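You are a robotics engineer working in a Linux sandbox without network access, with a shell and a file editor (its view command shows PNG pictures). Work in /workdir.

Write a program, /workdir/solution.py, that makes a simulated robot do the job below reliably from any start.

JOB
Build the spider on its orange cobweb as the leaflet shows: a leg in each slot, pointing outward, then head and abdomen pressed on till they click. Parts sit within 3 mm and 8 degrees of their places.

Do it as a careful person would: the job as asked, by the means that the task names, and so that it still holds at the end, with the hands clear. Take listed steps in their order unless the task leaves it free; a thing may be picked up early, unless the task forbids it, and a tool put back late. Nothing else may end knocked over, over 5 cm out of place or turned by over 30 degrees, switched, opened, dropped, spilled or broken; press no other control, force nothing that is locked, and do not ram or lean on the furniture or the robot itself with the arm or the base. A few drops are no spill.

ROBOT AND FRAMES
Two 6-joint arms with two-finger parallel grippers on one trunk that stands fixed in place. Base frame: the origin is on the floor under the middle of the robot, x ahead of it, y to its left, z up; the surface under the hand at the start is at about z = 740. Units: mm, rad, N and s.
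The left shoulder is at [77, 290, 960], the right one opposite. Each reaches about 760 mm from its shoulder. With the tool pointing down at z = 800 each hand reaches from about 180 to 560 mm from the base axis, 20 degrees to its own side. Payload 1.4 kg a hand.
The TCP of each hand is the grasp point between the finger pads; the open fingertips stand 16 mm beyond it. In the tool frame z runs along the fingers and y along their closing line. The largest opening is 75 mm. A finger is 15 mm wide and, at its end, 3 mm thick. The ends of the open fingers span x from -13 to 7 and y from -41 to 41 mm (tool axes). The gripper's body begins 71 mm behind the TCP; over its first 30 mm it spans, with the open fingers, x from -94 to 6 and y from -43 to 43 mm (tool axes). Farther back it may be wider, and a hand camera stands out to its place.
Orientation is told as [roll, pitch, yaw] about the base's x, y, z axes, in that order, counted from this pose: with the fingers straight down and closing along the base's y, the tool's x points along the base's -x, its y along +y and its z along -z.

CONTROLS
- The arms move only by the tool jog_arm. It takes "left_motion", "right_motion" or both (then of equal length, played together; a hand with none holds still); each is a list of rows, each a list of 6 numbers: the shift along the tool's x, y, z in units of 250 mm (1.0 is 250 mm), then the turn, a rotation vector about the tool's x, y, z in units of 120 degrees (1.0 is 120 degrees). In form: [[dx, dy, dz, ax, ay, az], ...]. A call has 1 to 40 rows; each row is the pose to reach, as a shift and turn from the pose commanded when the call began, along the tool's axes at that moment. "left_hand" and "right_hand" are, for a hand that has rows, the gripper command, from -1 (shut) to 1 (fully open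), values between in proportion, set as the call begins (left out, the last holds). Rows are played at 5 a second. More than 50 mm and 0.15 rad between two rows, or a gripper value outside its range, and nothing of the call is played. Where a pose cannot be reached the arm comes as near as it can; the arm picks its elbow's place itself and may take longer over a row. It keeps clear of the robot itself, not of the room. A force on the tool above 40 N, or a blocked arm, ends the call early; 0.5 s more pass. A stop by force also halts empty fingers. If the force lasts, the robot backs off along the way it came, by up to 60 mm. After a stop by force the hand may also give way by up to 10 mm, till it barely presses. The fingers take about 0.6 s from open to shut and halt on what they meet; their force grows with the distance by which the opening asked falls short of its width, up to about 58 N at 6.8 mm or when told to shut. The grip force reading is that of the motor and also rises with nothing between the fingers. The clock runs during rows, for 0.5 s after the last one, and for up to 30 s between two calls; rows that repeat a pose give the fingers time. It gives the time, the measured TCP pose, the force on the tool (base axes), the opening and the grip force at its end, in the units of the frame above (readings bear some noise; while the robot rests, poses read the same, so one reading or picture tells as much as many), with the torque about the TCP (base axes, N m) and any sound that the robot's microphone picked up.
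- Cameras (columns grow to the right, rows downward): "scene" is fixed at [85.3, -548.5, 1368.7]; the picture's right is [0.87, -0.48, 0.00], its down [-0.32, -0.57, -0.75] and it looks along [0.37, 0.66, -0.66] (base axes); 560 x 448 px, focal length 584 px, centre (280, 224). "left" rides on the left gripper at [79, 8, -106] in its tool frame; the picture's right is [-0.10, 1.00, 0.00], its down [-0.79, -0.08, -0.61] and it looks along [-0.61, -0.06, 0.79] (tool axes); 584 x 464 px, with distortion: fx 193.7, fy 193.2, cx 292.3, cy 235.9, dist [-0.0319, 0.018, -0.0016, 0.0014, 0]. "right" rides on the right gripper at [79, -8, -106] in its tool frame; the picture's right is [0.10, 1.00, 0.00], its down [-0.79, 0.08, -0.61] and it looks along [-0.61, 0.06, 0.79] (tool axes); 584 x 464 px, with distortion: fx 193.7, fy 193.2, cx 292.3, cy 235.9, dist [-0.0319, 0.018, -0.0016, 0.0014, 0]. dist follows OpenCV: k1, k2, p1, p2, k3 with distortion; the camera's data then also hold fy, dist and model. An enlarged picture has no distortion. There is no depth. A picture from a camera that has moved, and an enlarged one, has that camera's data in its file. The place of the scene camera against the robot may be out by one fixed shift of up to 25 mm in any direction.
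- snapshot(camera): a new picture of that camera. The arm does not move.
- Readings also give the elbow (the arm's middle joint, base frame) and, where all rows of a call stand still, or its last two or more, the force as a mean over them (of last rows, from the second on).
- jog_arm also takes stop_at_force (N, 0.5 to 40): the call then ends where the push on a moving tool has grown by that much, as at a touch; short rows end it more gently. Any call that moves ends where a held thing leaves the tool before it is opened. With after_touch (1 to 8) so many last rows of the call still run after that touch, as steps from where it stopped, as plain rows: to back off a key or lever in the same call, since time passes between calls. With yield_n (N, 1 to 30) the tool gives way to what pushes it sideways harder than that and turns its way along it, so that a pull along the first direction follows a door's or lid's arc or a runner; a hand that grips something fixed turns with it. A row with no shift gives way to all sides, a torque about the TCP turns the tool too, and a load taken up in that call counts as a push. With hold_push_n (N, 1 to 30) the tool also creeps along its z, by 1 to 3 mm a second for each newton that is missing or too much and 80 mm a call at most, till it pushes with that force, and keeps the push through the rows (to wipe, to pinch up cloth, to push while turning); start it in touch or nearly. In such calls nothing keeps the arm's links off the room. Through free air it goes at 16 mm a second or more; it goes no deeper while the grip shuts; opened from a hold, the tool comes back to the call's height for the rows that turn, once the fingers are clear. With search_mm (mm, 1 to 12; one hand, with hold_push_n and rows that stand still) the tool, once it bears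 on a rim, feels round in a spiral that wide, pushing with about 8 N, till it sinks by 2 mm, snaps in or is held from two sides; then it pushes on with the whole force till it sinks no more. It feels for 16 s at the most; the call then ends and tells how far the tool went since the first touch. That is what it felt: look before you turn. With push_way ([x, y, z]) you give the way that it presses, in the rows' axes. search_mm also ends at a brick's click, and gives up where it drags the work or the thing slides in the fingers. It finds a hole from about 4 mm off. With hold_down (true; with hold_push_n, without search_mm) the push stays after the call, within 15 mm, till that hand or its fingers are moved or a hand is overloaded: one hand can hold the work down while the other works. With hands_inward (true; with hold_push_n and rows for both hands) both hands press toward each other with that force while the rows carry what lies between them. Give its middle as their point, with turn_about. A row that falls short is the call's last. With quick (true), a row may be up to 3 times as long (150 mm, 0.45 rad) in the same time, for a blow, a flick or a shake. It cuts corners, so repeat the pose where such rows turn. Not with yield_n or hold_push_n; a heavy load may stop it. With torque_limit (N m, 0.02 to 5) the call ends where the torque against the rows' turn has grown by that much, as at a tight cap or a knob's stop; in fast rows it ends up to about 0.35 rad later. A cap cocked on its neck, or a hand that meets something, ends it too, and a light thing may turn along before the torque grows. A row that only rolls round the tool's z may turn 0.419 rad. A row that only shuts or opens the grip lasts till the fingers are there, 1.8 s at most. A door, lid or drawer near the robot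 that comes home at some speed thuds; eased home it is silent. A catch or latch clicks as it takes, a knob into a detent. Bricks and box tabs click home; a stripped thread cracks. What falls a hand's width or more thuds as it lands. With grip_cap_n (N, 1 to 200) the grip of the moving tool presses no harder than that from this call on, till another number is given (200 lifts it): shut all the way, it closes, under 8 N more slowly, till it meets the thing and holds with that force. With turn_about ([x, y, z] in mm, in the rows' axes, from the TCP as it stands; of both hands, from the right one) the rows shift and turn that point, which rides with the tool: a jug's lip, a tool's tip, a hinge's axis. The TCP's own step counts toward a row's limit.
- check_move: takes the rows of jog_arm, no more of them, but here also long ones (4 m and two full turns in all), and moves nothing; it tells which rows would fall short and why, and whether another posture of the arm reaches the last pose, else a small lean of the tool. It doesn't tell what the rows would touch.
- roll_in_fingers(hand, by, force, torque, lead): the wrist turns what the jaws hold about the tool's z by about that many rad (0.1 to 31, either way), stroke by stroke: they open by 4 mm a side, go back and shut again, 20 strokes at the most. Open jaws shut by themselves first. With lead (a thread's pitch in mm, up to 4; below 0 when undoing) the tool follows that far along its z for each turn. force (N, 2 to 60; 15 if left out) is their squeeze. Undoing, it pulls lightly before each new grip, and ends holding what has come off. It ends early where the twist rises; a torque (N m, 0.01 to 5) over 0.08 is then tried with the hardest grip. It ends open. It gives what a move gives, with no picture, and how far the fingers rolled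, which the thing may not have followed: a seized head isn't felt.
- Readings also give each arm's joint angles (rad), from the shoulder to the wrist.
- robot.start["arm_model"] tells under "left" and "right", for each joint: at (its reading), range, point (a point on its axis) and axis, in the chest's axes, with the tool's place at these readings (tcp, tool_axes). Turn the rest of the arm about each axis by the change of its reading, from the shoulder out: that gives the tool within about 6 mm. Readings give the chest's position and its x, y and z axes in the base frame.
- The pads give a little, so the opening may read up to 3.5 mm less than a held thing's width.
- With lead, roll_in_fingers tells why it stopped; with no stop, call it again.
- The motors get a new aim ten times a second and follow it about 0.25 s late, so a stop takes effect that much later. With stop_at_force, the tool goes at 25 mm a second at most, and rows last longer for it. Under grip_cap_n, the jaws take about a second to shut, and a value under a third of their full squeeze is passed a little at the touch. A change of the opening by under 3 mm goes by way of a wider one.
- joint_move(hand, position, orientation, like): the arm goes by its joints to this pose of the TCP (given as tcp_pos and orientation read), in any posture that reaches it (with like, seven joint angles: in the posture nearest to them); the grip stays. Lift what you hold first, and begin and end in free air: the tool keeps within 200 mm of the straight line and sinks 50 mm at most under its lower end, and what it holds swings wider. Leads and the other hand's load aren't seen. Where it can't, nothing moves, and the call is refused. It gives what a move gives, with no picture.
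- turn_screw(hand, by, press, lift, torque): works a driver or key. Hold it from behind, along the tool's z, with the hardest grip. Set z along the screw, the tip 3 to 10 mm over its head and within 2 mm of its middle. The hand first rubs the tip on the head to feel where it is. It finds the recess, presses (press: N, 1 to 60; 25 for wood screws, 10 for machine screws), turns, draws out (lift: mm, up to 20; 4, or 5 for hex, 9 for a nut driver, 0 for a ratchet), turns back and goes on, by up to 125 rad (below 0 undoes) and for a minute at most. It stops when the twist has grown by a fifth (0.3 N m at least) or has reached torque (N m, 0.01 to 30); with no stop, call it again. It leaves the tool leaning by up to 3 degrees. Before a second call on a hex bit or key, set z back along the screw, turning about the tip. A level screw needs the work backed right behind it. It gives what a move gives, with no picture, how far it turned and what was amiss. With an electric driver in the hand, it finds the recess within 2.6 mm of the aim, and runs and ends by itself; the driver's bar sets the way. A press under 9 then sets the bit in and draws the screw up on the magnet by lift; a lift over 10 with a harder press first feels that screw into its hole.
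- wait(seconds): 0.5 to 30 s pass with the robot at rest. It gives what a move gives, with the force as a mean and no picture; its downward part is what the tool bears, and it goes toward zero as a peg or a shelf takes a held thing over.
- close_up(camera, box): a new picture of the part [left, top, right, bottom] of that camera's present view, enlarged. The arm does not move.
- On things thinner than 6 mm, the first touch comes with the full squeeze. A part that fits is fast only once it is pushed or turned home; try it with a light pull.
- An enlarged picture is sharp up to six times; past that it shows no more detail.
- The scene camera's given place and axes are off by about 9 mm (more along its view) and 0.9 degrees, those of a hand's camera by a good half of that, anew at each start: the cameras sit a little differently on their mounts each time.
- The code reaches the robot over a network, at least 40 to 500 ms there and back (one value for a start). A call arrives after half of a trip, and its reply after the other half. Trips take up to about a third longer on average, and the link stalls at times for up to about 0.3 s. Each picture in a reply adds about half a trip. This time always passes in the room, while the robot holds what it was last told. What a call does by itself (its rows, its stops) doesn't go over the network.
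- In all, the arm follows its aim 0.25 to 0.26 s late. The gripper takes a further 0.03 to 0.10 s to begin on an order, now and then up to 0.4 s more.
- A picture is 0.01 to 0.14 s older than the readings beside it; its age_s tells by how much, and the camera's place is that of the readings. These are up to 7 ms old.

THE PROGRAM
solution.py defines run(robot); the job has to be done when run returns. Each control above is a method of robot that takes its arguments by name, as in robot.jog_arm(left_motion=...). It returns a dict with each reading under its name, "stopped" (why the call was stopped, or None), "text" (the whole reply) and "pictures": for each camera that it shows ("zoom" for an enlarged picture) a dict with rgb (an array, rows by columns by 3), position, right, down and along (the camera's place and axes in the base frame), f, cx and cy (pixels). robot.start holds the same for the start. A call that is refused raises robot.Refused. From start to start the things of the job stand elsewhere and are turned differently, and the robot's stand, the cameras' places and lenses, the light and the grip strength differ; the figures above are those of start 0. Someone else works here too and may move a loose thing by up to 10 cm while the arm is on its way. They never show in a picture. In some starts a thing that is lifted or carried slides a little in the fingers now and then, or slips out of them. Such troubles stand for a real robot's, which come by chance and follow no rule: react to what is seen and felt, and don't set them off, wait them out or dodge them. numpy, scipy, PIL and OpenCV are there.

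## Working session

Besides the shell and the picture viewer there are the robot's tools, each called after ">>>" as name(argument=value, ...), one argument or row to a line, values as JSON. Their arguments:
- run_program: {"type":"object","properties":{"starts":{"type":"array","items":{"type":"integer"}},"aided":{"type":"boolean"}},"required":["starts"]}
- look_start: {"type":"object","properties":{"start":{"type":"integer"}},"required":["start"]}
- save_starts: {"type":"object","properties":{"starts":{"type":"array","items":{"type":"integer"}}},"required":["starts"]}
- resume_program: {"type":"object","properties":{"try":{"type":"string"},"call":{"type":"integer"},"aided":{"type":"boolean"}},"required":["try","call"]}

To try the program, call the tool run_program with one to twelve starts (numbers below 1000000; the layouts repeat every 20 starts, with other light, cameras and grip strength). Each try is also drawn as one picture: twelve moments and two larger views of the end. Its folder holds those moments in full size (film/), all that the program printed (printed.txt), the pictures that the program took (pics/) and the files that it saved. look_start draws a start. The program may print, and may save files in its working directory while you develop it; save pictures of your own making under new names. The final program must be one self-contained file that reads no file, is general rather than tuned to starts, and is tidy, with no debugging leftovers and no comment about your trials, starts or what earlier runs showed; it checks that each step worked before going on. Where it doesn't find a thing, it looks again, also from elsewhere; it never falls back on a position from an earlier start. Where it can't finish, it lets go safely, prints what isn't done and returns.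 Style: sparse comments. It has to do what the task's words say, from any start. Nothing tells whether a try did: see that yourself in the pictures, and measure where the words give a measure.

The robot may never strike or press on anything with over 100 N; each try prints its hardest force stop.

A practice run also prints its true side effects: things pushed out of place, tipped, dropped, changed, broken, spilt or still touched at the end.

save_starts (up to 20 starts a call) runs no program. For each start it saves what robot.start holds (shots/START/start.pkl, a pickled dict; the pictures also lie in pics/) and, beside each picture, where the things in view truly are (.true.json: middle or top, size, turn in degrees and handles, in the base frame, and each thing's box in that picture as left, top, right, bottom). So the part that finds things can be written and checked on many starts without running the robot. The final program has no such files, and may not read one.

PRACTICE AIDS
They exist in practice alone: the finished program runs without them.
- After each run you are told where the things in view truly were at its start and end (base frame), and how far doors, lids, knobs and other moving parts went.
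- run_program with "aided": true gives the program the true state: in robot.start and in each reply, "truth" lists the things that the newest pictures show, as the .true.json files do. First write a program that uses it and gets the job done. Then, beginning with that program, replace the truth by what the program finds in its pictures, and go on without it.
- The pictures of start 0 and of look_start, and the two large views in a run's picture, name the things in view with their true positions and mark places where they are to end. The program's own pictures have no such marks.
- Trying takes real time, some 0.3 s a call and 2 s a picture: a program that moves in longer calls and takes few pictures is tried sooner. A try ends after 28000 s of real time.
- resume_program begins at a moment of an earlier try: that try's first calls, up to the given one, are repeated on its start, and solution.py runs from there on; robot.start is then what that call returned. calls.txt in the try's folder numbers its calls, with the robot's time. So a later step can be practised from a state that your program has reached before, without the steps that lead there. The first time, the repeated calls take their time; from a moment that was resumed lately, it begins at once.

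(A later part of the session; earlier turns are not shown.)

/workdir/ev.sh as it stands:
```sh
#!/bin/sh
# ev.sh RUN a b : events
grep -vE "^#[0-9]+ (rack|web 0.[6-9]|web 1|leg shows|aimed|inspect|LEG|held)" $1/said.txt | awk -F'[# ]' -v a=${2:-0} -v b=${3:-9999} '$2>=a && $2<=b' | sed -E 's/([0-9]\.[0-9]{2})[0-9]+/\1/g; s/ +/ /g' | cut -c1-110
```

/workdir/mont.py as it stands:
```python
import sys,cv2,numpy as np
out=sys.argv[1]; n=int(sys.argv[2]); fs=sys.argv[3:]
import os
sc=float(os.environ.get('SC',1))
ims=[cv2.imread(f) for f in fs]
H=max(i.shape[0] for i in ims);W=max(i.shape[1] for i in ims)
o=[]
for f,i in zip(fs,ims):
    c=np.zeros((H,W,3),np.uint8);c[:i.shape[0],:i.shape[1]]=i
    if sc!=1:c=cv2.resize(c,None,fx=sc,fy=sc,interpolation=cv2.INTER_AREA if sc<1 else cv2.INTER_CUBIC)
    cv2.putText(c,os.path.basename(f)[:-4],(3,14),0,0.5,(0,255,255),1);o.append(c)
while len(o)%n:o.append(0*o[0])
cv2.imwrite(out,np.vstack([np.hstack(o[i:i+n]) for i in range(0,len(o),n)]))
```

```bash
cd /workdir && cp -r src src_v7 && for s in 14 15; do echo == $s; grep -B6 -A6 "abdomen is not where" runs/037_start$s/said.txt | cut -c1-150; done; python3 w19.py 037 | tail -30
```

```text
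== 14
#295 in hand 0.83 113 [ 0.05 -0.98  1.42  0.09 -0.11  0.01] 48.4
#295 held [ 0.05  0.52  0.84  0.17 -0.19 -0.04] 48.4
#298 set down (341.7 -123.0 -1.9 y-101.7 t0.2) 3.8 48.4
#302 abdomen 0.82 147 [-0.17  1.03 -2.18  0.28  0.16  0.12]
#302 PART abdomen left 0.45 25
#306 abdomen 0.09 11 [-17.15  31.98   0.2   -0.1    0.03  54.84]
#306 TROUBLE the abdomen is not where it was 
#310 CARRY abdomen right (316.1 -217.0 0.0 y-108.4 t0.0) (342.0 -121.9 0.0 y-108.4 t0.0) 5
#314 abdomen 0.75 135 [ 4.04 -5.4  -2.55 -0.15 -0.54  0.49]
#318 in hand 0.79 109 [-0.03 -0.5   0.72  0.35 -0.14  0.29] 48.1
#318 held [-0.03 -0.47 -0.78  0.37 -0.29  0.59] 48.1
#322 set down (341.6 -121.7 -2.1 y-108.4 t0.3) 7.6 48.1
#326 abdomen 0.81 144 [-0.49  0.64 -2.29  0.1  -0.03 -0.2 ]
== 15
#16 web 0.98 539 [-0.73  0.01  2.4   0.09  0.14 -0.13]
#19 rack0 0.77 371 [-0.35  1.94 -4.47  0.05 -0.2  -0.2 ]
#21 web 0.98 535 [ 2.55 -2.48  0.76  0.39 -0.32 -0.16]
#25 web(473.6 1.1 0.0 y-85.9 t0.0) rack0(495.2 132.2 0.0 y91.0 t0.0) rack1(501.2 -150.5 0.0 y-89.0 t0.0) head(288.3 91.4 0.0 y9.7 t0.0) abdomen(318.1 
#25 CARRY abdomen right (318.1 -34.5 0.0 y170.6 t0.0) (335.1 -147.6 0.0 y170.6 t0.0) 0
#29 abdomen 0.03 4 [-22.35  -6.16   0.03  -0.01  -0.02  82.97]
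#29 TROUBLE the abdomen is not where it was 
#34 CARRY web right (473.6 1.1 0.0 y-85.9 t0.0) (443.6 1.1 0.0 y-85.9 t0.0) 0
#38 web 0.95 509 [ 0.44  0.7   0.82  0.17 -0.2   0.18]
#41 web 0.96 418 [ 0.36  0.69 -0.1  -0.05 -0.01 -0.14]
#43 set down (443.9 0.0 -0.3 y-85.7 t0.3) 6.9 32.7
#47 web 0.94 490 [-0.27  0.43  1.18  0.08 -0.09 -0.01]
#47 LEG right -63.0 0 1.00 0
037 12 #122 LEG [-0.1] [(0.79, 0.1, 0.0)] ['the web is not where it was'] 
037 12 #254 abdomen [] [(0.7, 2.0, 1.1), (0.67, 0.5, 0.4)] ['the web is not where it was'] 
037 14 #25 abdomen [] [(0.82, 3.1, 0.4)] [] 
037 14 #54 LEG [2.6] [(0.82, 0.5, 0.0)] [] 
037 14 #221 web [] [] ['the web is not where it was'] 
037 14 #247 head [8.4, 4.9] [(0.91, 2.0, 1.4), (0.78, 0.8, 0.5)] [] 0.6
037 14 #302 abdomen [] [] ['the abdomen is not where it was'] 
037 14 #326 abdomen [] [(0.88, 3.8, 1.0), (0.81, 0.2, 0.4)] ['the web is not where it was'] 
037 15 #25 abdomen [] [] ['the abdomen is not where it was'] 
037 15 #108 LEG [10.8, -2.0] [(0.94, 0.8, 0.1)] [] 
037 15 #213 web [] [] ['the web is not where it was'] 
037 15 #266 head [9.0, 5.2] [(0.87, 0.6, 0.1), (0.78, 0.2, 1.0)] [] 0.58
037 15 #328 abdomen [] [(0.66, 1.5, 0.5), (0.72, 0.7, 0.2)] ['the web is not where it was'] 
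037 15 #363 abdomen [8.8, 0.2] [(0.73, 1.4, 0.6), (0.62, 0.7, 0.5)] [] 0.79
037 2 #159 LEG [0.5] [(0.92, 0.7, 0.1)] ['the web is not where it was'] 
037 2 #189 LEG [-1.9] [(0.86, 0.3, 0.0)] [] 
037 2 #252 abdomen [] [(0.5, 2.9, 0.5)] [] 
037 4 #66 LEG [9.4, 11.2, 11.6, -0.2] [(0.97, 0.2, 0.0)] [] 
037 4 #216 LEG [-1.0] [(0.89, 0.2, 0.1)] ['the web is not where it was'] 
037 4 #326 abdomen [] [(0.7, 1.5, 0.7), (0.58, 1.0, 0.2)] ['the web is not where it was'] 
037 4 #360 abdomen [8.6, -1.6] [(0.88, 1.7, 0.2), (0.77, 0.7, 0.6)] [] 0.84
037 9 #183 LEG [-0.2] [(0.77, 0.4, 0.0)] ['the web is not where it was'] 
037 9 #277 abdomen [] [(0.92, 2.7, 0.5), (0.8, 0.5, 0.2)] ['the web is not where it was'] 
```

```bash
cd /workdir && cat src/x8.py src/x10.py && ./build.sh x8
```

```text
def inject(j, rng, wanted):
    """lets go of the held thing at a random moment of its way; wanted: numbers of the holds"""
    play, seen = Arm.play, {}
    def f(arm, poses, opening=None, **o):
        h = j.hold
        if h and h.arm is arm and opening is None and not o and arm.clasped and h.name != "stray" and (h.slot is not None or h.name in PARTS or not seen):
            if id(h) not in seen: seen[id(h)] = [h, int(rng.integers(6, 45)) if (h.name, sum(v[0].name == h.name for v in seen.values())) in wanted else 10 ** 6]
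            left = seen[id(h)][1]
            seen[id(h)][1] -= len(poses)
            if 0 <= left < len(poses) or (left < 100 and poses[-1][2, 3] < 822 and poses[-1][2, 3] < arm.aim[2, 3] - 5):
                left = min(left, len(poses) - 1); seen[id(h)][1] = 10 ** 6
                if left: play(arm, poses[:left])
                w = arm.clasped
                say('LET FALL', h.name, fmt(h.place)); print('let fall', h.name)
                play(arm, [arm.aim] * 4, w + 18); play(arm, [arm.aim] * 4, 0)
                arm.clasped = w
                raise Trouble("injected")
        return play(arm, poses, opening, **o)
    Arm.play = f

@guarded
def run(robot):
    j = Builder(robot)
    rng = np.random.default_rng(int(robot.start["left_tcp_pos"][0] * 10) + SEED)
    inject(j, rng, WANTED(rng))
    j.build()
    print(j.undone())
SEED = 2
WANTED = lambda rng: [("leg", int(k)) for k in rng.choice(8, 2, replace=False)]
def inject(j, rng, wanted):
    """lets go of the held thing at a random moment of its way; wanted: numbers of the holds"""
    play, seen = Arm.play, {}
    def f(arm, poses, opening=None, **o):
        h = j.hold
        if h and h.arm is arm and opening is None and not o and arm.clasped and h.name != "stray" and (h.slot is not None or h.name in PARTS or not seen):
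            if id(h) not in seen: seen[id(h)] = [h, int(rng.integers(6, 45)) if (h.name, sum(v[0].name == h.name for v in seen.values())) in wanted else 10 ** 6]
            left = seen[id(h)][1]
            seen[id(h)][1] -= len(poses)
            if 0 <= left < len(poses) or (left < 100 and poses[-1][2, 3] < 822 and poses[-1][2, 3] < arm.aim[2, 3] - 5):
                left = min(left, len(poses) - 1); seen[id(h)][1] = 10 ** 6
                if left: play(arm, poses[:left])
                w = arm.clasped
                say('LET FALL', h.name, fmt(h.place)); print('let fall', h.name)
                play(arm, [arm.aim] * 4, w + 18); play(arm, [arm.aim] * 4, 0)
                arm.clasped = w
                raise Trouble("injected")
        return play(arm, poses, opening, **o)
    Arm.play = f

@guarded
def run(robot):
    j = Builder(robot)
    rng = np.random.default_rng(int(robot.start["left_tcp_pos"][0] * 10) + SEED)
    inject(j, rng, WANTED(rng))
    j.build()
    print(j.undone())
SEED = 2
WANTED = lambda rng: [("head", 0), ("abdomen", 0)]
2163 solution.py
```

>>> run_program(
  starts=[21,23,26,28,30,31,33,36],
)

```text
start 21: the program ran to its end; ended at 862 s after 425 calls; force stops 0; side effects: none; picture: runs/038_start21/film.png
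truly, at the start (base frame, mm): cobweb stand middle [449.0, -23.0, 760.0], turned -85.0 degrees; spider leg middle [388.0, 154.0, 772.0], turned 90.0 degrees; spider leg middle [430.0, 154.0, 772.0], turned 90.0 degrees; spider leg middle [472.0, 154.0, 772.0], turned 90.0 degrees; spider leg middle [514.0, 154.0, 772.0], turned 90.0 degrees; spider leg middle [388.0, -190.0, 772.0], turned -90.0 degrees; spider leg middle [430.0, -190.0, 772.0], turned -90.0 degrees; spider leg middle [472.0, -190.0, 772.0], turned -90.0 degrees; spider leg middle [514.0, -190.0, 772.0], turned -90.0 degrees; spider head middle [603.0, 5.0, 753.0], turned 117.0 degrees; spider abdomen middle [282.0, -8.0, 761.0], turned 138.0 degrees; backbone middle [401.0, -338.0, 758.0], turned -70.0 degrees; ribcage middle [321.0, -358.0, 765.0], turned -98.0 degrees; leg bone middle [514.0, -331.0, 767.0], turned 180.0 degrees; leg bone middle [514.0, -369.0, 767.0], turned 180.0 degrees; grinning skull middle [402.0, -428.0, 773.0], turned -105.0 degrees
truly, at the end (base frame, mm): cobweb stand middle [432.0, -12.0, 760.0], turned -86.0 degrees; spider leg middle [441.0, 42.0, 776.0], turned 81.0 degrees; spider leg middle [469.0, 29.0, 776.0], turned 47.0 degrees; spider leg middle [393.0, -51.0, 776.0], turned -135.0 degrees; spider leg middle [420.0, -65.0, 776.0], turned -103.0 degrees; spider leg middle [388.0, 20.0, 776.0], turned 144.0 degrees; spider leg middle [411.0, 39.0, 776.0], turned 113.0 degrees; spider leg middle [450.0, -64.0, 776.0], turned -71.0 degrees; spider leg middle [475.0, -47.0, 776.0], turned -39.0 degrees; spider head middle [432.0, -12.0, 785.0], turned -86.0 degrees; spider abdomen middle [499.0, -7.0, 777.0], turned -86.0 degrees; ribcage middle [321.0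, -358.0, 765.0], turned -98.0 degrees; pelvis middle [316.0, -458.0, 753.0], turned -80.0 degrees; grinning skull middle [402.0, -428.0, 773.0], turned -105.0 degrees; backbone middle [401.0, -338.0, 758.0], turned -70.0 degrees; leg bone middle [514.0, -369.0, 767.0], turned 180.0 degrees
let fall leg
Setback: injected
let fall leg
Setback: injected
[]
calls 425 pics 142 cpu 161

start 23: the program ran to its end; ended at 1082 s after 541 calls; force stops 0; side effects: none; picture: runs/038_start23/film.png
truly, at the start (base frame, mm): cobweb stand middle [519.0, -20.0, 760.0], turned 89.0 degrees; spider leg middle [388.0, 154.0, 772.0], turned 90.0 degrees; spider leg middle [430.0, 154.0, 772.0], turned 90.0 degrees; spider leg middle [472.0, 154.0, 772.0], turned 90.0 degrees; spider leg middle [514.0, 154.0, 772.0], turned 90.0 degrees; spider leg middle [388.0, -190.0, 772.0], turned -90.0 degrees; spider leg middle [430.0, -190.0, 772.0], turned -90.0 degrees; spider leg middle [472.0, -190.0, 772.0], turned -90.0 degrees; spider leg middle [514.0, -190.0, 772.0], turned -90.0 degrees; spider head middle [306.0, 127.0, 753.0], turned -130.0 degrees; spider abdomen middle [312.0, -52.0, 761.0], turned -46.0 degrees; ribcage middle [321.0, -358.0, 765.0], turned -98.0 degrees; backbone middle [401.0, -338.0, 758.0], turned -70.0 degrees; leg bone middle [514.0, -331.0, 767.0], turned 180.0 degrees; grinning skull middle [402.0, -428.0, 773.0], turned -105.0 degrees; leg bone middle [514.0, -369.0, 767.0], turned 180.0 degrees
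truly, at the end (base frame, mm): cobweb stand middle [475.0, -10.0, 760.0], turned 75.0 degrees; spider leg middle [428.0, -36.0, 776.0], turned -150.0 degrees; spider leg middle [430.0, 154.0, 772.0], turned 90.0 degrees; spider leg middle [449.0, -58.0, 776.0], turned -119.0 degrees; spider leg middle [448.0, 38.0, 776.0], turned 120.0 degrees; spider leg middle [479.0, -64.0, 776.0], turned -86.0 degrees; spider leg middle [507.0, -55.0, 776.0], turned -55.0 degrees; spider leg middle [641.0, 84.0, 744.0], turned 146.0 degrees; spider leg middle [514.0, -190.0, 772.0], turned -90.0 degrees; spider head middle [306.0, 127.0, 753.0], turned -130.0 degrees; spider abdomen middle [312.0, -52.0, 761.0], turned -46.0 degrees; ribcage middle [321.0, -358.0, 765.0], turned -98.0 degrees; pelvis middle [316.0, -458.0, 753.0], turned -80.0 degrees; grinning skull middle [402.0, -428.0, 773.0], turned -105.0 degrees; backbone middle [401.0, -338.0, 758.0], turned -70.0 degrees; leg bone middle [514.0, -369.0, 767.0], turned 180.0 degrees
let fall leg
Setback: injected
let fall leg
Setback: injected
Setback: found no way to take the fallen leg
Setback: found no way to take the fallen leg
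Setback: found no way to take the fallen leg
Setback: found no way to take the fallen leg
Setback: found no way to take the fallen leg
Setback: found no way to take the fallen leg
Setback: found no way to take the fallen leg
Setback: found no way to take the fallen leg
Setback: found no way to take the fallen leg
Setback: found no way to take the fallen leg
Setback: found no way to take the fallen leg
Setback: found no way to take the fallen leg
Setback: found no way to take the fallen leg
Setback: found no way to take the fallen leg
Setback: found no way to take the fallen leg
Setback: found no way to take the fallen leg
Setback: found no way to take the fallen leg
['3 of the legs', 'head', 'abdomen']
calls 541 pics 272 cpu 307

start 26: the program ran to its end; ended at 2086 s after 897 calls; force stops 0; side effects: none; picture: runs/038_start26/film.png
truly, at the start (base frame, mm): cobweb stand middle [502.0, -20.0, 760.0], turned -87.0 degrees; spider leg middle [438.0, 154.0, 772.0], turned 90.0 degrees; spider leg middle [480.0, 154.0, 772.0], turned 90.0 degrees; spider leg middle [522.0, 154.0, 772.0], turned 90.0 degrees; spider leg middle [564.0, 154.0, 772.0], turned 90.0 degrees; spider leg middle [438.0, -190.0, 772.0], turned -90.0 degrees; spider leg middle [480.0, -190.0, 772.0], turned -90.0 degrees; spider leg middle [522.0, -190.0, 772.0], turned -90.0 degrees; spider leg middle [564.0, -190.0, 772.0], turned -90.0 degrees; spider head middle [336.0, -21.0, 753.0], turned -61.0 degrees; spider abdomen middle [357.0, 156.0, 761.0], turned -131.0 degrees; pelvis middle [366.0, -458.0, 753.0], turned -80.0 degrees; ribcage middle [371.0, -358.0, 765.0], turned -98.0 degrees; grinning skull middle [452.0, -428.0, 773.0], turned -105.0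 degrees; backbone middle [451.0, -338.0, 758.0], turned -70.0 degrees; graveyard plinth middle [501.0, -593.0, 771.0], turned -90.0 degrees
truly, at the end (base frame, mm): cobweb stand middle [429.0, -7.0, 760.0], turned -90.0 degrees; spider leg middle [469.0, 31.0, 776.0], turned 42.0 degrees; spider leg middle [388.0, -43.0, 776.0], turned -139.0 degrees; spider leg middle [413.0, -59.0, 776.0], turned -108.0 degrees; spider leg middle [440.0, 47.0, 776.0], turned 80.0 degrees; spider leg middle [387.0, 28.0, 776.0], turned 140.0 degrees; spider leg middle [412.0, 45.0, 776.0], turned 108.0 degrees; spider leg middle [469.0, -45.0, 776.0], turned -43.0 degrees; spider leg middle [443.0, -60.0, 776.0], turned -75.0 degrees; spider head middle [394.0, -172.0, 753.0], turned 3.0 degrees; spider abdomen middle [357.0, 156.0, 761.0], turned -131.0 degrees; ribcage middle [371.0, -358.0, 765.0], turned -98.0 degrees; pelvis middle [366.0, -458.0, 753.0], turned -80.0 degrees; grinning skull middle [452.0, -428.0, 773.0], turned -105.0 degrees; backbone middle [451.0, -338.0, 758.0], turned -70.0 degrees; leg bone middle [564.0, -369.0, 767.0], turned 180.0 degrees
Setback: the right hand lost what it held
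let fall leg
Setback: injected
let fall leg
Setback: injected
Setback: the grip on the stray reads 0 mm
Setback: the head is not where it was
Setback: the head is not where it was
Setback: the head is not where it was
Setback: the head is not where it was
Setback: the head is not where it was
Setback: the head is not where it was
Setback: the head is not where it was
Setback: the head is not where it was
Setback: the head is not where it was
Setback: the head is not where it was
Setback: the head is not where it was
Setback: the head stands otherwise than charted
Setback: the head is not where it was
Setback: the head is not where it was
Setback: the head is not where it was
['head', 'abdomen']
calls 897 pics 412 cpu 415

start 28: the program ran to its end; ended at 824 s after 404 calls; force stops 0; side effects: none; picture: runs/038_start28/film.png
truly, at the start (base frame, mm): cobweb stand middle [550.0, 30.0, 760.0], turned 1.0 degrees; spider leg middle [438.0, 204.0, 772.0], turned 90.0 degrees; spider leg middle [480.0, 204.0, 772.0], turned 90.0 degrees; spider leg middle [522.0, 204.0, 772.0], turned 90.0 degrees; spider leg middle [564.0, 204.0, 772.0], turned 90.0 degrees; spider leg middle [438.0, -140.0, 772.0], turned -90.0 degrees; spider leg middle [480.0, -140.0, 772.0], turned -90.0 degrees; spider leg middle [522.0, -140.0, 772.0], turned -90.0 degrees; spider leg middle [564.0, -140.0, 772.0], turned -90.0 degrees; spider head middle [329.0, -214.0, 753.0], turned 174.0 degrees; spider abdomen middle [378.0, 30.0, 761.0], turned 116.0 degrees; ribcage middle [371.0, -308.0, 765.0], turned -98.0 degrees; backbone middle [451.0, -288.0, 758.0], turned -70.0 degrees; grinning skull middle [452.0, -378.0, 773.0], turned -105.0 degrees; pelvis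 middle [366.0, -408.0, 753.0], turned -80.0 degrees; leg bone middle [564.0, -319.0, 767.0], turned 180.0 degrees
truly, at the end (base frame, mm): cobweb stand middle [429.0, 21.0, 760.0], turned -88.0 degrees; spider leg middle [413.0, -32.0, 776.0], turned -106.0 degrees; spider leg middle [387.0, -16.0, 776.0], turned -138.0 degrees; spider leg middle [467.0, 60.0, 776.0], turned 46.0 degrees; spider leg middle [442.0, 74.0, 776.0], turned 75.0 degrees; spider leg middle [385.0, 55.0, 776.0], turned 142.0 degrees; spider leg middle [469.0, -16.0, 776.0], turned -42.0 degrees; spider leg middle [409.0, 72.0, 776.0], turned 113.0 degrees; spider leg middle [443.0, -32.0, 776.0], turned -74.0 degrees; spider head middle [429.0, 21.0, 785.0], turned -88.0 degrees; spider abdomen middle [495.0, 23.0, 777.0], turned -88.0 degrees; pelvis middle [366.0, -408.0, 753.0], turned -80.0 degrees; ribcage middle [371.0, -308.0, 765.0], turned -98.0 degrees; grinning skull middle [452.0, -378.0, 773.0], turned -105.0 degrees; backbone middle [451.0, -288.0, 758.0], turned -70.0 degrees; graveyard plinth middle [501.0, -543.0, 771.0], turned -90.0 degrees
let fall leg
Setback: injected
let fall leg
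Setback: injected
Setback: the abdomen is not where it was
[]
calls 404 pics 137 cpu 98

start 30: the program ran to its end; ended at 1034 s after 429 calls; force stops 0; side effects: none; picture: runs/038_start30/film.png
truly, at the start (base frame, mm): cobweb stand middle [527.0, -19.0, 760.0], turned 13.0 degrees; spider leg middle [438.0, 154.0, 772.0], turned 90.0 degrees; spider leg middle [480.0, 154.0, 772.0], turned 90.0 degrees; spider leg middle [522.0, 154.0, 772.0], turned 90.0 degrees; spider leg middle [564.0, 154.0, 772.0], turned 90.0 degrees; spider leg middle [438.0, -190.0, 772.0], turned -90.0 degrees; spider leg middle [480.0, -190.0, 772.0], turned -90.0 degrees; spider leg middle [522.0, -190.0, 772.0], turned -90.0 degrees; spider leg middle [564.0, -190.0, 772.0], turned -90.0 degrees; spider head middle [350.0, -29.0, 753.0], turned -42.0 degrees; spider abdomen middle [348.0, -205.0, 761.0], turned 21.0 degrees; ribcage middle [371.0, -358.0, 765.0], turned -98.0 degrees; backbone middle [451.0, -338.0, 758.0], turned -70.0 degrees; grinning skull middle [452.0, -428.0, 773.0], turned -105.0 degrees; pelvis middle [366.0, -458.0, 753.0], turned -80.0 degrees; leg bone middle [564.0, -331.0, 767.0], turned 180.0 degrees
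truly, at the end (base frame, mm): cobweb stand middle [465.0, -11.0, 760.0], turned 73.0 degrees; spider leg middle [416.0, -36.0, 776.0], turned -153.0 degrees; spider leg middle [466.0, -65.0, 776.0], turned -88.0 degrees; spider leg middle [515.0, 11.0, 776.0], turned 23.0 degrees; spider leg middle [437.0, -58.0, 776.0], turned -121.0 degrees; spider leg middle [495.0, -57.0, 776.0], turned -57.0 degrees; spider leg middle [468.0, 44.0, 776.0], turned 87.0 degrees; spider leg middle [438.0, 37.0, 776.0], turned 119.0 degrees; spider leg middle [496.0, 34.0, 776.0], turned 56.0 degrees; spider head middle [465.0, -11.0, 785.0], turned 73.0 degrees; spider abdomen middle [401.0, 9.0, 777.0], turned 72.0 degrees; ribcage middle [371.0, -358.0, 765.0], turned -98.0 degrees; pelvis middle [366.0, -458.0, 753.0], turned -80.0 degrees; grinning skull middle [452.0, -428.0, 773.0], turned -105.0 degrees; backbone middle [451.0, -338.0, 758.0], turned -70.0 degrees; leg bone middle [564.0, -369.0, 767.0], turned 180.0 degrees
let fall leg
Setback: injected
Setback: the right hand lost what it held
Setback: the right arm fell short: stopped in row 1 (right hand): the held thing left the tool; the commanded pose is now the measured one
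let fall leg
Setback: injected
[]
calls 429 pics 144 cpu 142

start 31: the program ran to its end; ended at 652 s after 292 calls; force stops 0; side effects: none; picture: runs/038_start31/film.png
truly, at the start (base frame, mm): cobweb stand middle [490.0, 49.0, 760.0], turned -92.0 degrees; spider leg middle [438.0, 204.0, 772.0], turned 90.0 degrees; spider leg middle [480.0, 204.0, 772.0], turned 90.0 degrees; spider leg middle [522.0, 204.0, 772.0], turned 90.0 degrees; spider leg middle [564.0, 204.0, 772.0], turned 90.0 degrees; spider leg middle [438.0, -140.0, 772.0], turned -90.0 degrees; spider leg middle [480.0, -140.0, 772.0], turned -90.0 degrees; spider leg middle [522.0, -140.0, 772.0], turned -90.0 degrees; spider leg middle [564.0, -140.0, 772.0], turned -90.0 degrees; spider head middle [332.0, 225.0, 753.0], turned 127.0 degrees; spider abdomen middle [313.0, -113.0, 761.0], turned -118.0 degrees; ribcage middle [371.0, -308.0, 765.0], turned -98.0 degrees; backbone middle [451.0, -288.0, 758.0], turned -70.0 degrees; grinning skull middle [452.0, -378.0, 773.0], turned -105.0 degrees; leg bone middle [564.0, -281.0, 767.0], turned 180.0 degrees; pelvis middle [366.0, -408.0, 753.0], turned -80.0 degrees
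truly, at the end (base frame, mm): cobweb stand middle [388.0, 58.0, 760.0], turned -90.0 degrees; spider leg middle [438.0, 204.0, 772.0], turned 90.0 degrees; spider leg middle [500.0, 133.0, 744.0], turned -109.0 degrees; spider leg middle [428.0, 95.0, 776.0], turned 43.0 degrees; spider leg middle [400.0, 111.0, 776.0], turned 79.0 degrees; spider leg middle [427.0, 20.0, 776.0], turned -44.0 degrees; spider leg middle [346.0, 93.0, 776.0], turned 140.0 degrees; spider leg middle [371.0, 110.0, 776.0], turned 107.0 degrees; spider leg middle [564.0, -140.0, 772.0], turned -90.0 degrees; spider head middle [332.0, 225.0, 753.0], turned 127.0 degrees; spider abdomen middle [313.0, -113.0, 761.0], turned -118.0 degrees; pelvis middle [366.0, -408.0, 753.0], turned -80.0 degrees; ribcage middle [371.0, -308.0, 765.0], turned -98.0 degrees; grinning skull middle [452.0, -378.0, 773.0], turned -105.0 degrees; backbone middle [451.0, -288.0, 758.0], turned -70.0 degrees; graveyard plinth middle [501.0, -543.0, 771.0], turned -90.0 degrees
Setback: the web is not where it was
let fall leg
Setback: injected
Setback: the leg would not go in
let fall leg
Setback: injected
Setback: found no free place for the stray
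Setback: found no free place for the stray
Setback: found no free place for the stray
Setback: found no free place for the stray
Setback: found no free place for the stray
Setback: found no free place for the stray
Setback: found no free place for the stray
Setback: found no free place for the stray
Setback: found no free place for the stray
Setback: found no free place for the stray
Setback: found no free place for the stray
Setback: found no free place for the stray
Setback: found no free place for the stray
Setback: found no free place for the stray
Setback: found no free place for the stray
Setback: found no free place for the stray
Setback: found no free place for the stray
Setback: found no free place for the stray
['4 of the legs', 'head', 'abdomen']
calls 292 pics 93 cpu 89

start 33: the program ran to its end; ended at 759 s after 372 calls; force stops 0; side effects: none; picture: runs/038_start33/film.png
truly, at the start (base frame, mm): cobweb stand middle [481.0, -24.0, 760.0], turned -97.0 degrees; spider leg middle [438.0, 154.0, 772.0], turned 90.0 degrees; spider leg middle [480.0, 154.0, 772.0], turned 90.0 degrees; spider leg middle [522.0, 154.0, 772.0], turned 90.0 degrees; spider leg middle [564.0, 154.0, 772.0], turned 90.0 degrees; spider leg middle [438.0, -190.0, 772.0], turned -90.0 degrees; spider leg middle [480.0, -190.0, 772.0], turned -90.0 degrees; spider leg middle [522.0, -190.0, 772.0], turned -90.0 degrees; spider leg middle [564.0, -190.0, 772.0], turned -90.0 degrees; spider head middle [316.0, 47.0, 753.0], turned 72.0 degrees; spider abdomen middle [366.0, -187.0, 761.0], turned -110.0 degrees; ribcage middle [371.0, -358.0, 765.0], turned -98.0 degrees; backbone middle [451.0, -338.0, 758.0], turned -70.0 degrees; grinning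 skull middle [452.0, -428.0, 773.0], turned -105.0 degrees; leg bone middle [564.0, -331.0, 767.0], turned 180.0 degrees; pelvis middle [366.0, -458.0, 753.0], turned -80.0 degrees
truly, at the end (base frame, mm): cobweb stand middle [443.0, -12.0, 760.0], turned -67.0 degrees; spider leg middle [494.0, -32.0, 776.0], turned -21.0 degrees; spider leg middle [464.0, 39.0, 776.0], turned 67.0 degrees; spider leg middle [418.0, -61.0, 776.0], turned -116.0 degrees; spider leg middle [434.0, 42.0, 776.0], turned 99.0 degrees; spider leg middle [390.0, 4.0, 776.0], turned 163.0 degrees; spider leg middle [407.0, 30.0, 776.0], turned 130.0 degrees; spider leg middle [476.0, -55.0, 776.0], turned -52.0 degrees; spider leg middle [448.0, -66.0, 776.0], turned -84.0 degrees; spider head middle [443.0, -12.0, 785.0], turned -66.0 degrees; spider abdomen middle [504.0, 15.0, 777.0], turned -66.0 degrees; ribcage middle [371.0, -358.0, 765.0], turned -98.0 degrees; pelvis middle [366.0, -458.0, 753.0], turned -80.0 degrees; grinning skull middle [452.0, -428.0, 773.0], turned -105.0 degrees; backbone middle [451.0, -338.0, 758.0], turned -70.0 degrees; leg bone middle [564.0, -369.0, 767.0], turned 180.0 degrees
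let fall leg
Setback: injected
let fall leg
Setback: injected
Setback: the leg would not go in
[]
calls 372 pics 120 cpu 64

start 36: the program ran to its end; ended at 894 s after 381 calls; force stops 0; side effects: none; picture: runs/038_start36/film.png
truly, at the start (base frame, mm): cobweb stand middle [526.0, 36.0, 760.0], turned 10.0 degrees; spider leg middle [388.0, 204.0, 772.0], turned 90.0 degrees; spider leg middle [430.0, 204.0, 772.0], turned 90.0 degrees; spider leg middle [472.0, 204.0, 772.0], turned 90.0 degrees; spider leg middle [514.0, 204.0, 772.0], turned 90.0 degrees; spider leg middle [388.0, -140.0, 772.0], turned -90.0 degrees; spider leg middle [430.0, -140.0, 772.0], turned -90.0 degrees; spider leg middle [472.0, -140.0, 772.0], turned -90.0 degrees; spider leg middle [514.0, -140.0, 772.0], turned -90.0 degrees; spider head middle [342.0, 85.0, 753.0], turned 58.0 degrees; spider abdomen middle [283.0, -119.0, 761.0], turned 1.0 degrees; pelvis middle [316.0, -408.0, 753.0], turned -80.0 degrees; grinning skull middle [402.0, -378.0, 773.0], turned -105.0 degrees; ribcage middle [321.0, -308.0, 765.0], turned -98.0 degrees; backbone middle [401.0, -288.0, 758.0], turned -70.0 degrees; graveyard plinth middle [451.0, -543.0, 771.0], turned -90.0 degrees
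truly, at the end (base frame, mm): cobweb stand middle [405.0, 18.0, 760.0], turned -50.0 degrees; spider leg middle [460.0, 14.0, 776.0], turned -4.0 degrees; spider leg middle [395.0, -36.0, 776.0], turned -101.0 degrees; spider leg middle [411.0, 72.0, 776.0], turned 84.0 degrees; spider leg middle [351.0, 18.0, 776.0], turned 179.0 degrees; spider leg middle [381.0, 67.0, 776.0], turned 116.0 degrees; spider leg middle [450.0, -15.0, 776.0], turned -36.0 degrees; spider leg middle [359.0, 47.0, 776.0], turned 148.0 degrees; spider leg middle [426.0, -33.0, 776.0], turned -68.0 degrees; spider head middle [405.0, 18.0, 785.0], turned -50.0 degrees; spider abdomen middle [457.0, 61.0, 777.0], turned -50.0 degrees; ribcage middle [321.0, -308.0, 765.0], turned -98.0 degrees; pelvis middle [316.0, -408.0, 753.0], turned -80.0 degrees; grinning skull middle [402.0, -378.0, 773.0], turned -105.0 degrees; backbone middle [401.0, -288.0, 758.0], turned -70.0 degrees; leg bone middle [514.0, -319.0, 767.0], turned 180.0 degrees
let fall leg
Setback: injected
let fall leg
Setback: injected
[]
calls 381 pics 126 cpu 97
```

```bash
cd /workdir && ./ev.sh runs/038_start26 | grep -nE "TROUBLE|head|CARRY|LET|STRAY|FOUND|DROPPED|ASIDE" | head -70
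```

```text
2:#25 CARRY head right (347.0 -26.2 0.0 y-62.7 t0.0) (356.2 -167.9 0.0 y-62.7 t0.0) 0
3:#29 head 0.78 133 [-0.03 -1.18 -0.92 0.27 0.14 -0.05]
5:#35 TROUBLE the right hand lost what it held 
6:#35 DROPPED head
7:#63 CARRY web right (511.5 -30.2 0.0 y-87.9 t0.0) (441.5 -10.2 0.0 y-87.9 t0.0) 16
10:#84 LET FALL leg (426.0 -86.7 91.9 y25.0 t0.7)
11:#86 TROUBLE injected 
12:#86 DROPPED leg
13:#108 FOUND (457.1 -74.0 31.7 y20.1 t7.3)
14:#108 STRAY right hip 0.99 2.77 [0. 0. 0.]
34:#222 LET FALL leg (468.1 58.2 91.2 y9.2 t3.9)
35:#224 TROUBLE injected 
36:#224 DROPPED leg
37:#245 FOUND (505.6 37.4 7.7 y33.4 t89.4)
38:#245 STRAY left any 0.94 11.73 [0. 0. 0.]
41:#251 TROUBLE the grip on the stray reads 0 mm 
42:#273 FOUND (507.6 30.3 7.5 y28.9 t89.5)
43:#273 STRAY left any 0.87 24.57 [-20. 34.64 2. ]
46:#281 ASIDE stray (295.4 -174.3 5.3 y0.0 t90.0) False
48:#287 STRAY right right 0.67 0.19 [0. 0. 0.]
63:#388 CARRY head right (396.5 -193.7 0.0 y4.9 t0.0) (356.2 -182.9 0.0 y-55.1 t0.0) 0
64:#391 head 0.18 27 [ 8.95 13.6 0.06 -0.01 -0.04 97.59]
65:#391 TROUBLE the head is not where it was 
66:#426 CARRY head right (397.2 -196.1 0.0 y5.0 t0.0) (356.2 -182.9 0.0 y-55.0 t0.0) 0
67:#430 head 0.15 19 [ 5.15 17.15 -0.04 0.04 0.03 159.6 ]
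68:#430 TROUBLE the head is not where it was 
69:#464 CARRY head right (396.8 -203.6 0.0 y-5.7 t0.0) (356.2 -182.9 0.0 y-45.7 t0.0) 0
70:#468 head 0.17 22 [ 1.49 24.31 0.43 0.32 0.1 -168.98]
71:#468 TROUBLE the head is not where it was 
72:#503 CARRY head right (396.8 -202.7 0.0 y-8.5 t0.0) (356.2 -182.9 0.0 y-48.5 t0.0) 0
73:#507 head 0.07 8 [22.86 24.05 0.07 0.01 0.08 98.76]
74:#507 TROUBLE the head is not where it was 
75:#542 CARRY head right (396.6 -203.5 0.0 y21.4 t0.0) (356.1 -182.9 0.0 y-38.6 t0.0) 10
76:#546 head 0.19 21 [ 14.22 21.95 0.17 -0.08 0.02 139.01]
77:#546 TROUBLE the head is not where it was 
78:#580 CARRY head right (399.4 -189.5 0.0 y15.0 t0.0) (356.2 -182.9 0.0 y-45.0 t0.0) 10
79:#584 head 0.20 21 [ 5.18 9.18 0.28 0.09 -0.04 105.57]
80:#584 TROUBLE the head is not where it was 
81:#619 CARRY head right (397.7 -194.6 0.0 y26.5 t0.0) (356.2 -183.0 0.0 y86.5 t0.0) 0
82:#623 head 0.11 14 [ 13.79 12.91 0.2 0.04 -0.06 119.11]
83:#623 TROUBLE the head is not where it was 
84:#658 CARRY head right (397.2 -204.2 0.0 y9.5 t0.0) (356.2 -182.9 0.0 y-50.5 t0.0) 0
85:#662 head 0.18 22 [ 9.46 24.55 -0.02 -0.02 0.09 137.85]
86:#662 TROUBLE the head is not where it was 
87:#697 CARRY head right (396.4 -195.1 0.0 y26.3 t0.0) (356.2 -183.0 0.0 y86.3 t0.0) 0
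88:#701 head 0.19 27 [ 16.09 12.38 -0.17 0.04 0.07 126.63]
89:#701 TROUBLE the head is not where it was 
90:#735 CARRY head right (397.3 -202.9 0.0 y24.0 t0.0) (356.1 -182.9 0.0 y-36.0 t0.0) 0
91:#739 head 0.19 25 [ 15.09 19.57 0.01 -0.01 -0.03 109.31]
92:#739 TROUBLE the head is not where it was 
93:#773 CARRY head right (397.5 -192.4 0.0 y17.0 t0.0) (356.1 -182.9 0.0 y-43.0 t0.0) 10
94:#777 head 0.13 22 [ 6.87 13.58 0.01 -0.04 -0.03 -17.02]
95:#777 TROUBLE the head is not where it was 
96:#811 PART head left 0.47 30
97:#814 head 0.41 37 [14.28 -0.49 -0.23 -0.12 0.16 72.59]
98:#814 TROUBLE the head stands otherwise than charted 
99:#815 CARRY head right (410.1 -198.7 0.0 y48.0 t0.0) (356.2 -183.0 0.0 y88.0 t0.0) 0
100:#819 head 0.21 35 [ 6.74 16.71 0.07 -0.09 0.14 -160.19]
101:#819 TROUBLE the head is not where it was 
102:#853 CARRY head right (397.3 -193.4 0.0 y-12.3 t0.0) (356.2 -182.9 0.0 y-52.3 t0.0) 0
103:#857 head 0.18 22 [ 2.27 16.33 -0.14 0.04 0.11 131.72]
104:#857 TROUBLE the head is not where it was 
105:#891 CARRY head right (397.0 -192.0 0.0 y7.6 t0.0) (356.2 -182.9 0.0 y-52.4 t0.0) 0
106:#895 head 0.15 19 [ 8.84 12.5 0.08 -0.09 0.05 100.55]
107:#895 TROUBLE the head is not where it was 
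```

```bash
cd /workdir && ./ev.sh runs/038_start31 | tail -n 75 | awk '!seen[substr($0, index($0," "))]++' ; cat replay.py | head -70
```

```text
#25 web(483.4 46.7 0.0 y-92.4 t0.0) rack0(493.2 170.5 0.0 y89.9 t0.0) rack1(493.4 -113.6 0.0 y-90.2 t0.0) head
#25 CARRY web left (483.4 46.7 0.0 y-92.4 t0.0) (453.4 16.7 0.0 y-77.4 t0.0) 0
#28 web 0.10 49 [ -2.61 -38.91 -2.82 -0.19 -0.39 -2.43]
#28 TROUBLE the web is not where it was 
#40 INTO web 0
#42 in hand 0.82 63 [ 0.3 0.01 0.15 0.01 -0.01 0.02] 7.1
#49 DOWN [ 0.27 -0.43 -0.38 0.12 0.43 -0.1 ] [0.5 0.7 6.8] False
#61 INTO web 1
#63 in hand 0.83 67 [0.42 0.03 0.31 0. 0. 0.03] 6.9
#69 DOWN [ 0.24 0.33 0.06 0.22 0.27 -0.09] [3. 4.3 6.6] False
#81 INTO web 2
#82 LET FALL leg (400.7 -28.3 94.8 y-18.7 t15.2)
#84 TROUBLE injected 
#84 DROPPED leg
#105 FOUND (344.7 -58.8 4.2 y-157.2 t89.6)
#105 STRAY left any 0.81 24.70 [20. 0. 2.]
#109 stray 0.67 91 [ 0.83 0.58 -2.13 -2.29 -0.14 -2.44]
#110 reached [ 0.34 0.24 -0.8 0.41 -0.21 0.31] 2.3
#113 ASIDE stray (585.9 76.5 5.3 y-160.0 t90.0) False
#116 set down (586.5 77.7 2.4 y-159.9 t89.8) 4.4 6.9
#119 STRAY left left 0.49 9.73 [0. 0. 0.]
#122 stray 0.77 107 [ 1.36 1.47 -1.72 -1.26 -0.04 0.46]
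#123 reached [-0.49 -0.87 -0.26 0.08 0. 0.28] 1.1
#128 in hand 0.82 96 [-0.56 0.52 0.41 0.83 1.86 -0.46] 5.7
#132 taker sees 0.36 [-2.87 1.34 -3.79 2.17 -1.44 -1.15]
#139 SIDE 0.81 0.94 [ 0.55 0. -0.43 0. -0.06 -0. ]
#140 INTO web 7
#142 in hand 0.83 65 [0.27 0.19 0.15 0.03 0.03 0.02] 6.9
#148 DOWN [ 0.54 0.24 -1.11 -0.06 -0.29 -0.11] [2.9 0.8 6.6] False
#162 in hand 0.84 66 [ 0.31 0.02 0.18 -0.03 0.01 -0.04] 7.1
#170 DOWN [ 0.64 -0.15 -0.21 -0.04 -0.18 0.05] [ 0.4 -0.8 8.1] False
#181 INTO web 3
#183 in hand 0.93 69 [ 0.01 0.15 -0.02 -0.01 -0.03 -0.02] 7.0
#189 DOWN [-1.18 0.3 11.94 -0.14 0.3 -0.05] [-5.5 2.7 5.8] False
#193 DOWN [ 0.22 -0.35 10.01 -0.13 0.13 -0.14] [-3.8 1.2 5.6] False
#197 DOWN [-0.56 -0.51 9.97 -0.21 0.12 -0.25] [ 1.7 -0.3 6.6] False
#201 DOWN [ 0.89 -1.46 10.42 -0.58 0.18 0.05] [ 4. -0.4 8.6] False
#207 DOWN [ 0.76 0.14 9.57 -0.05 -0.18 -0.02] [-2.7 2.4 6.3] False
#211 DOWN [ 0.98 0.41 10.07 0.03 -0.2 0.14] [-0.8 1.6 5.8] False
#218 DOWN [ 0.4 -1.99 10.24 -0.29 -0. 0.21] [0.3 0.7 8.1] False
#224 DOWN [-1.52 -0.49 9.93 -0.31 -0.23 -0.12] [1.4 0.2 6.3] False
#228 DOWN [ 1.11 -0.91 10.02 -0.15 0.08 0.17] [1.1 0.2 6.1] False
#229 TROUBLE the leg would not go in 
#233 SIDE 0.54 0.94 [-2.9 0. 1.26 0. 3.8 -0. ]
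#236 in hand 0.93 71 [-0.66 -0.01 -0.34 -0.03 -0.02 -0.03] 7.0
#242 DOWN [-0.16 -0.28 1.33 -0.21 0.14 -0.24] [-3.4 1.5 6.3] False
#253 INTO web 4
#254 LET FALL leg (421.3 121.5 96.9 y-1.4 t0.6)
#277 FOUND (458.3 130.2 6.7 y31.2 t91.5)
#277 STRAY left any 0.96 8.03 [-20. 0. 2.]
#281 stray 0.76 107 [-5.22 0.55 1.23 -0.53 0.92 0.74]
#282 reached [ 0.16 -0.93 0.01 -0.05 -0.3 -0.44] 2.4
#285 TROUBLE found no free place for the stray 
"""replay.py RUN [module]: runs the current solution.py on the logged replies of RUN"""
import pickle,glob,sys,json,os,numpy as np,cv2
class Done(BaseException): pass
class Replay:
    class Refused(Exception): pass
    def __init__(s,d,stop=None):
        s.start,s.log=pickle.load(open(d+'/log.pkl','rb'));s.k=0;s.stop=stop;s.d=d
        s.files=sorted(f for f in glob.glob(d+'/pics/*.png') if not os.path.basename(f).startswith('000'))
        s.start=dict(s.start,pictures={c:s.pic(d+f'/pics/000_{c}.png') for c in('left','right','scene')});s.n=0
    def pic(s,f):
        P=json.load(open(f[:-4]+'.json'));P['rgb']=cv2.imread(f)[...,::-1].copy();return P
    def __getattr__(s,c):
        def f(**a):
            if s.k>=len(s.log) or s.k==s.stop: raise Done()
            c0,a0,o=s.log[s.k];s.k+=1
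            if c0!=c: print('DIVERGED at',s.k,c0,c);raise Done()
            if isinstance(o,str): raise s.Refused(o)
            o=dict(o)
            if o.get('pictures'):
                (key,p),=o['pictures'].items();s.file=s.files[s.n];o['pictures']={key:dict(p,rgb=s.pic(s.file)['rgb'])};s.n+=1
            return o
        return f
def replay(d,stop=None,src=None,patch=None):
    G={'__name__':'sol'};exec(compile(open(src or d+'/solution.py').read(),'sol','exec'),G)
    if patch: patch(G)
    R=Replay(d,stop);J=[];init=G['Scout'].__init__
    def grab(self,r): J.append(self);init(self,r)
    G['Scout'].__init__=grab
    try: G['run'](R)
    except Done: pass
    return G,J[0],R
def picfile(d,k):
    st,log=pickle.load(open(d+'/log.pkl','rb'));files=sorted(f for f in glob.glob(d+'/pics/*.png') if not os.path.basename(f).startswith('000'))
    return files[sum(c[0] in('snapshot','close_up') for c in log[:k])-1]
if __name__=='__main__':
    if sys.argv[1]=='pic': print(*[picfile(sys.argv[2],int(k)) for k in sys.argv[3:]])
    else: replay(sys.argv[1],src='solution.py',patch=lambda G:G.update(ECHO=True))
```

```bash
cd /workdir && sed -n 1,12p runs/038_start26/said.txt | cut -c1-200; sed -n 28,64p runs/038_start26/calls.txt | cut -c1-200; python3 mont.py m1.png 3 $(python3 replay.py pic runs/038_start26 29 33 37 39 386 388 391 814 819)
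```

```text
#14 rack1 0.85 424 [-1.84  1.56 -5.09  0.1  -1.02  0.06]
#16 web 1.00 536 [-4.69 -4.54  0.75  0.08  0.46  0.22]
#19 rack0 0.83 416 [-4.9  -1.39  1.19 -0.16 -0.35 -0.25]
#21 web 0.97 519 [ 2.24 -2.1   0.91  0.07 -0.13 -0.09]
#25 web(511.5 -30.2 0.0 y-87.9 t0.0) rack0(514.3 112.6 0.0 y88.5 t0.0) rack1(508.0 -170.4 0.0 y-91.4 t0.0) head(347.0 -26.2 0.0 y-62.7 t0.0) abdomen(372.4 150.4 0.0 y-132.2 t0.0)
#25 CARRY head right (347.0 -26.2 0.0 y-62.7 t0.0) (356.2 -167.9 0.0 y-62.7 t0.0) 0
#29 head 0.78 133 [-0.03 -1.18 -0.92  0.27  0.14 -0.05]
#33 in hand 0.75 101 [ 0.36  0.15 -0.59  0.17 -1.08  0.32] 45.4
#33 held [ 0.92  0.15 -1.44  0.37 -0.97  0.21] 45.4
#35 TROUBLE the right hand lost what it held 
#35 DROPPED head
#63 CARRY web right (511.5 -30.2 0.0 y-87.9 t0.0) (441.5 -10.2 0.0 y-87.9 t0.0) 16
28 82.5 s jog_arm
29 82.6 s close_up
30 86.2 s jog_arm
31 87.9 s jog_arm
32 90.3 s jog_arm
33 90.4 s close_up
34 93.6 s jog_arm
35 96.2 s jog_arm
36 97.2 s jog_arm
37 98.8 s jog_arm
38 101.3 s jog_arm
39 106.7 s jog_arm
40 111.6 s jog_arm
41 111.8 s snapshot
42 112.1 s close_up
43 113.5 s close_up
44 115.0 s close_up
45 121.3 s jog_arm
46 126.2 s jog_arm
47 126.3 s snapshot
48 126.6 s close_up
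49 128.1 s close_up
50 134.1 s jog_arm
51 138.2 s jog_arm
52 138.3 s snapshot
53 138.6 s close_up
54 139.8 s close_up
55 145.1 s jog_arm
56 149.1 s jog_arm
57 149.2 s snapshot
58 149.5 s close_up
59 151.2 s close_up
60 156.9 s jog_arm
61 161.2 s jog_arm
62 161.3 s snapshot
63 161.6 s close_up
64 169.4 s jog_arm
```

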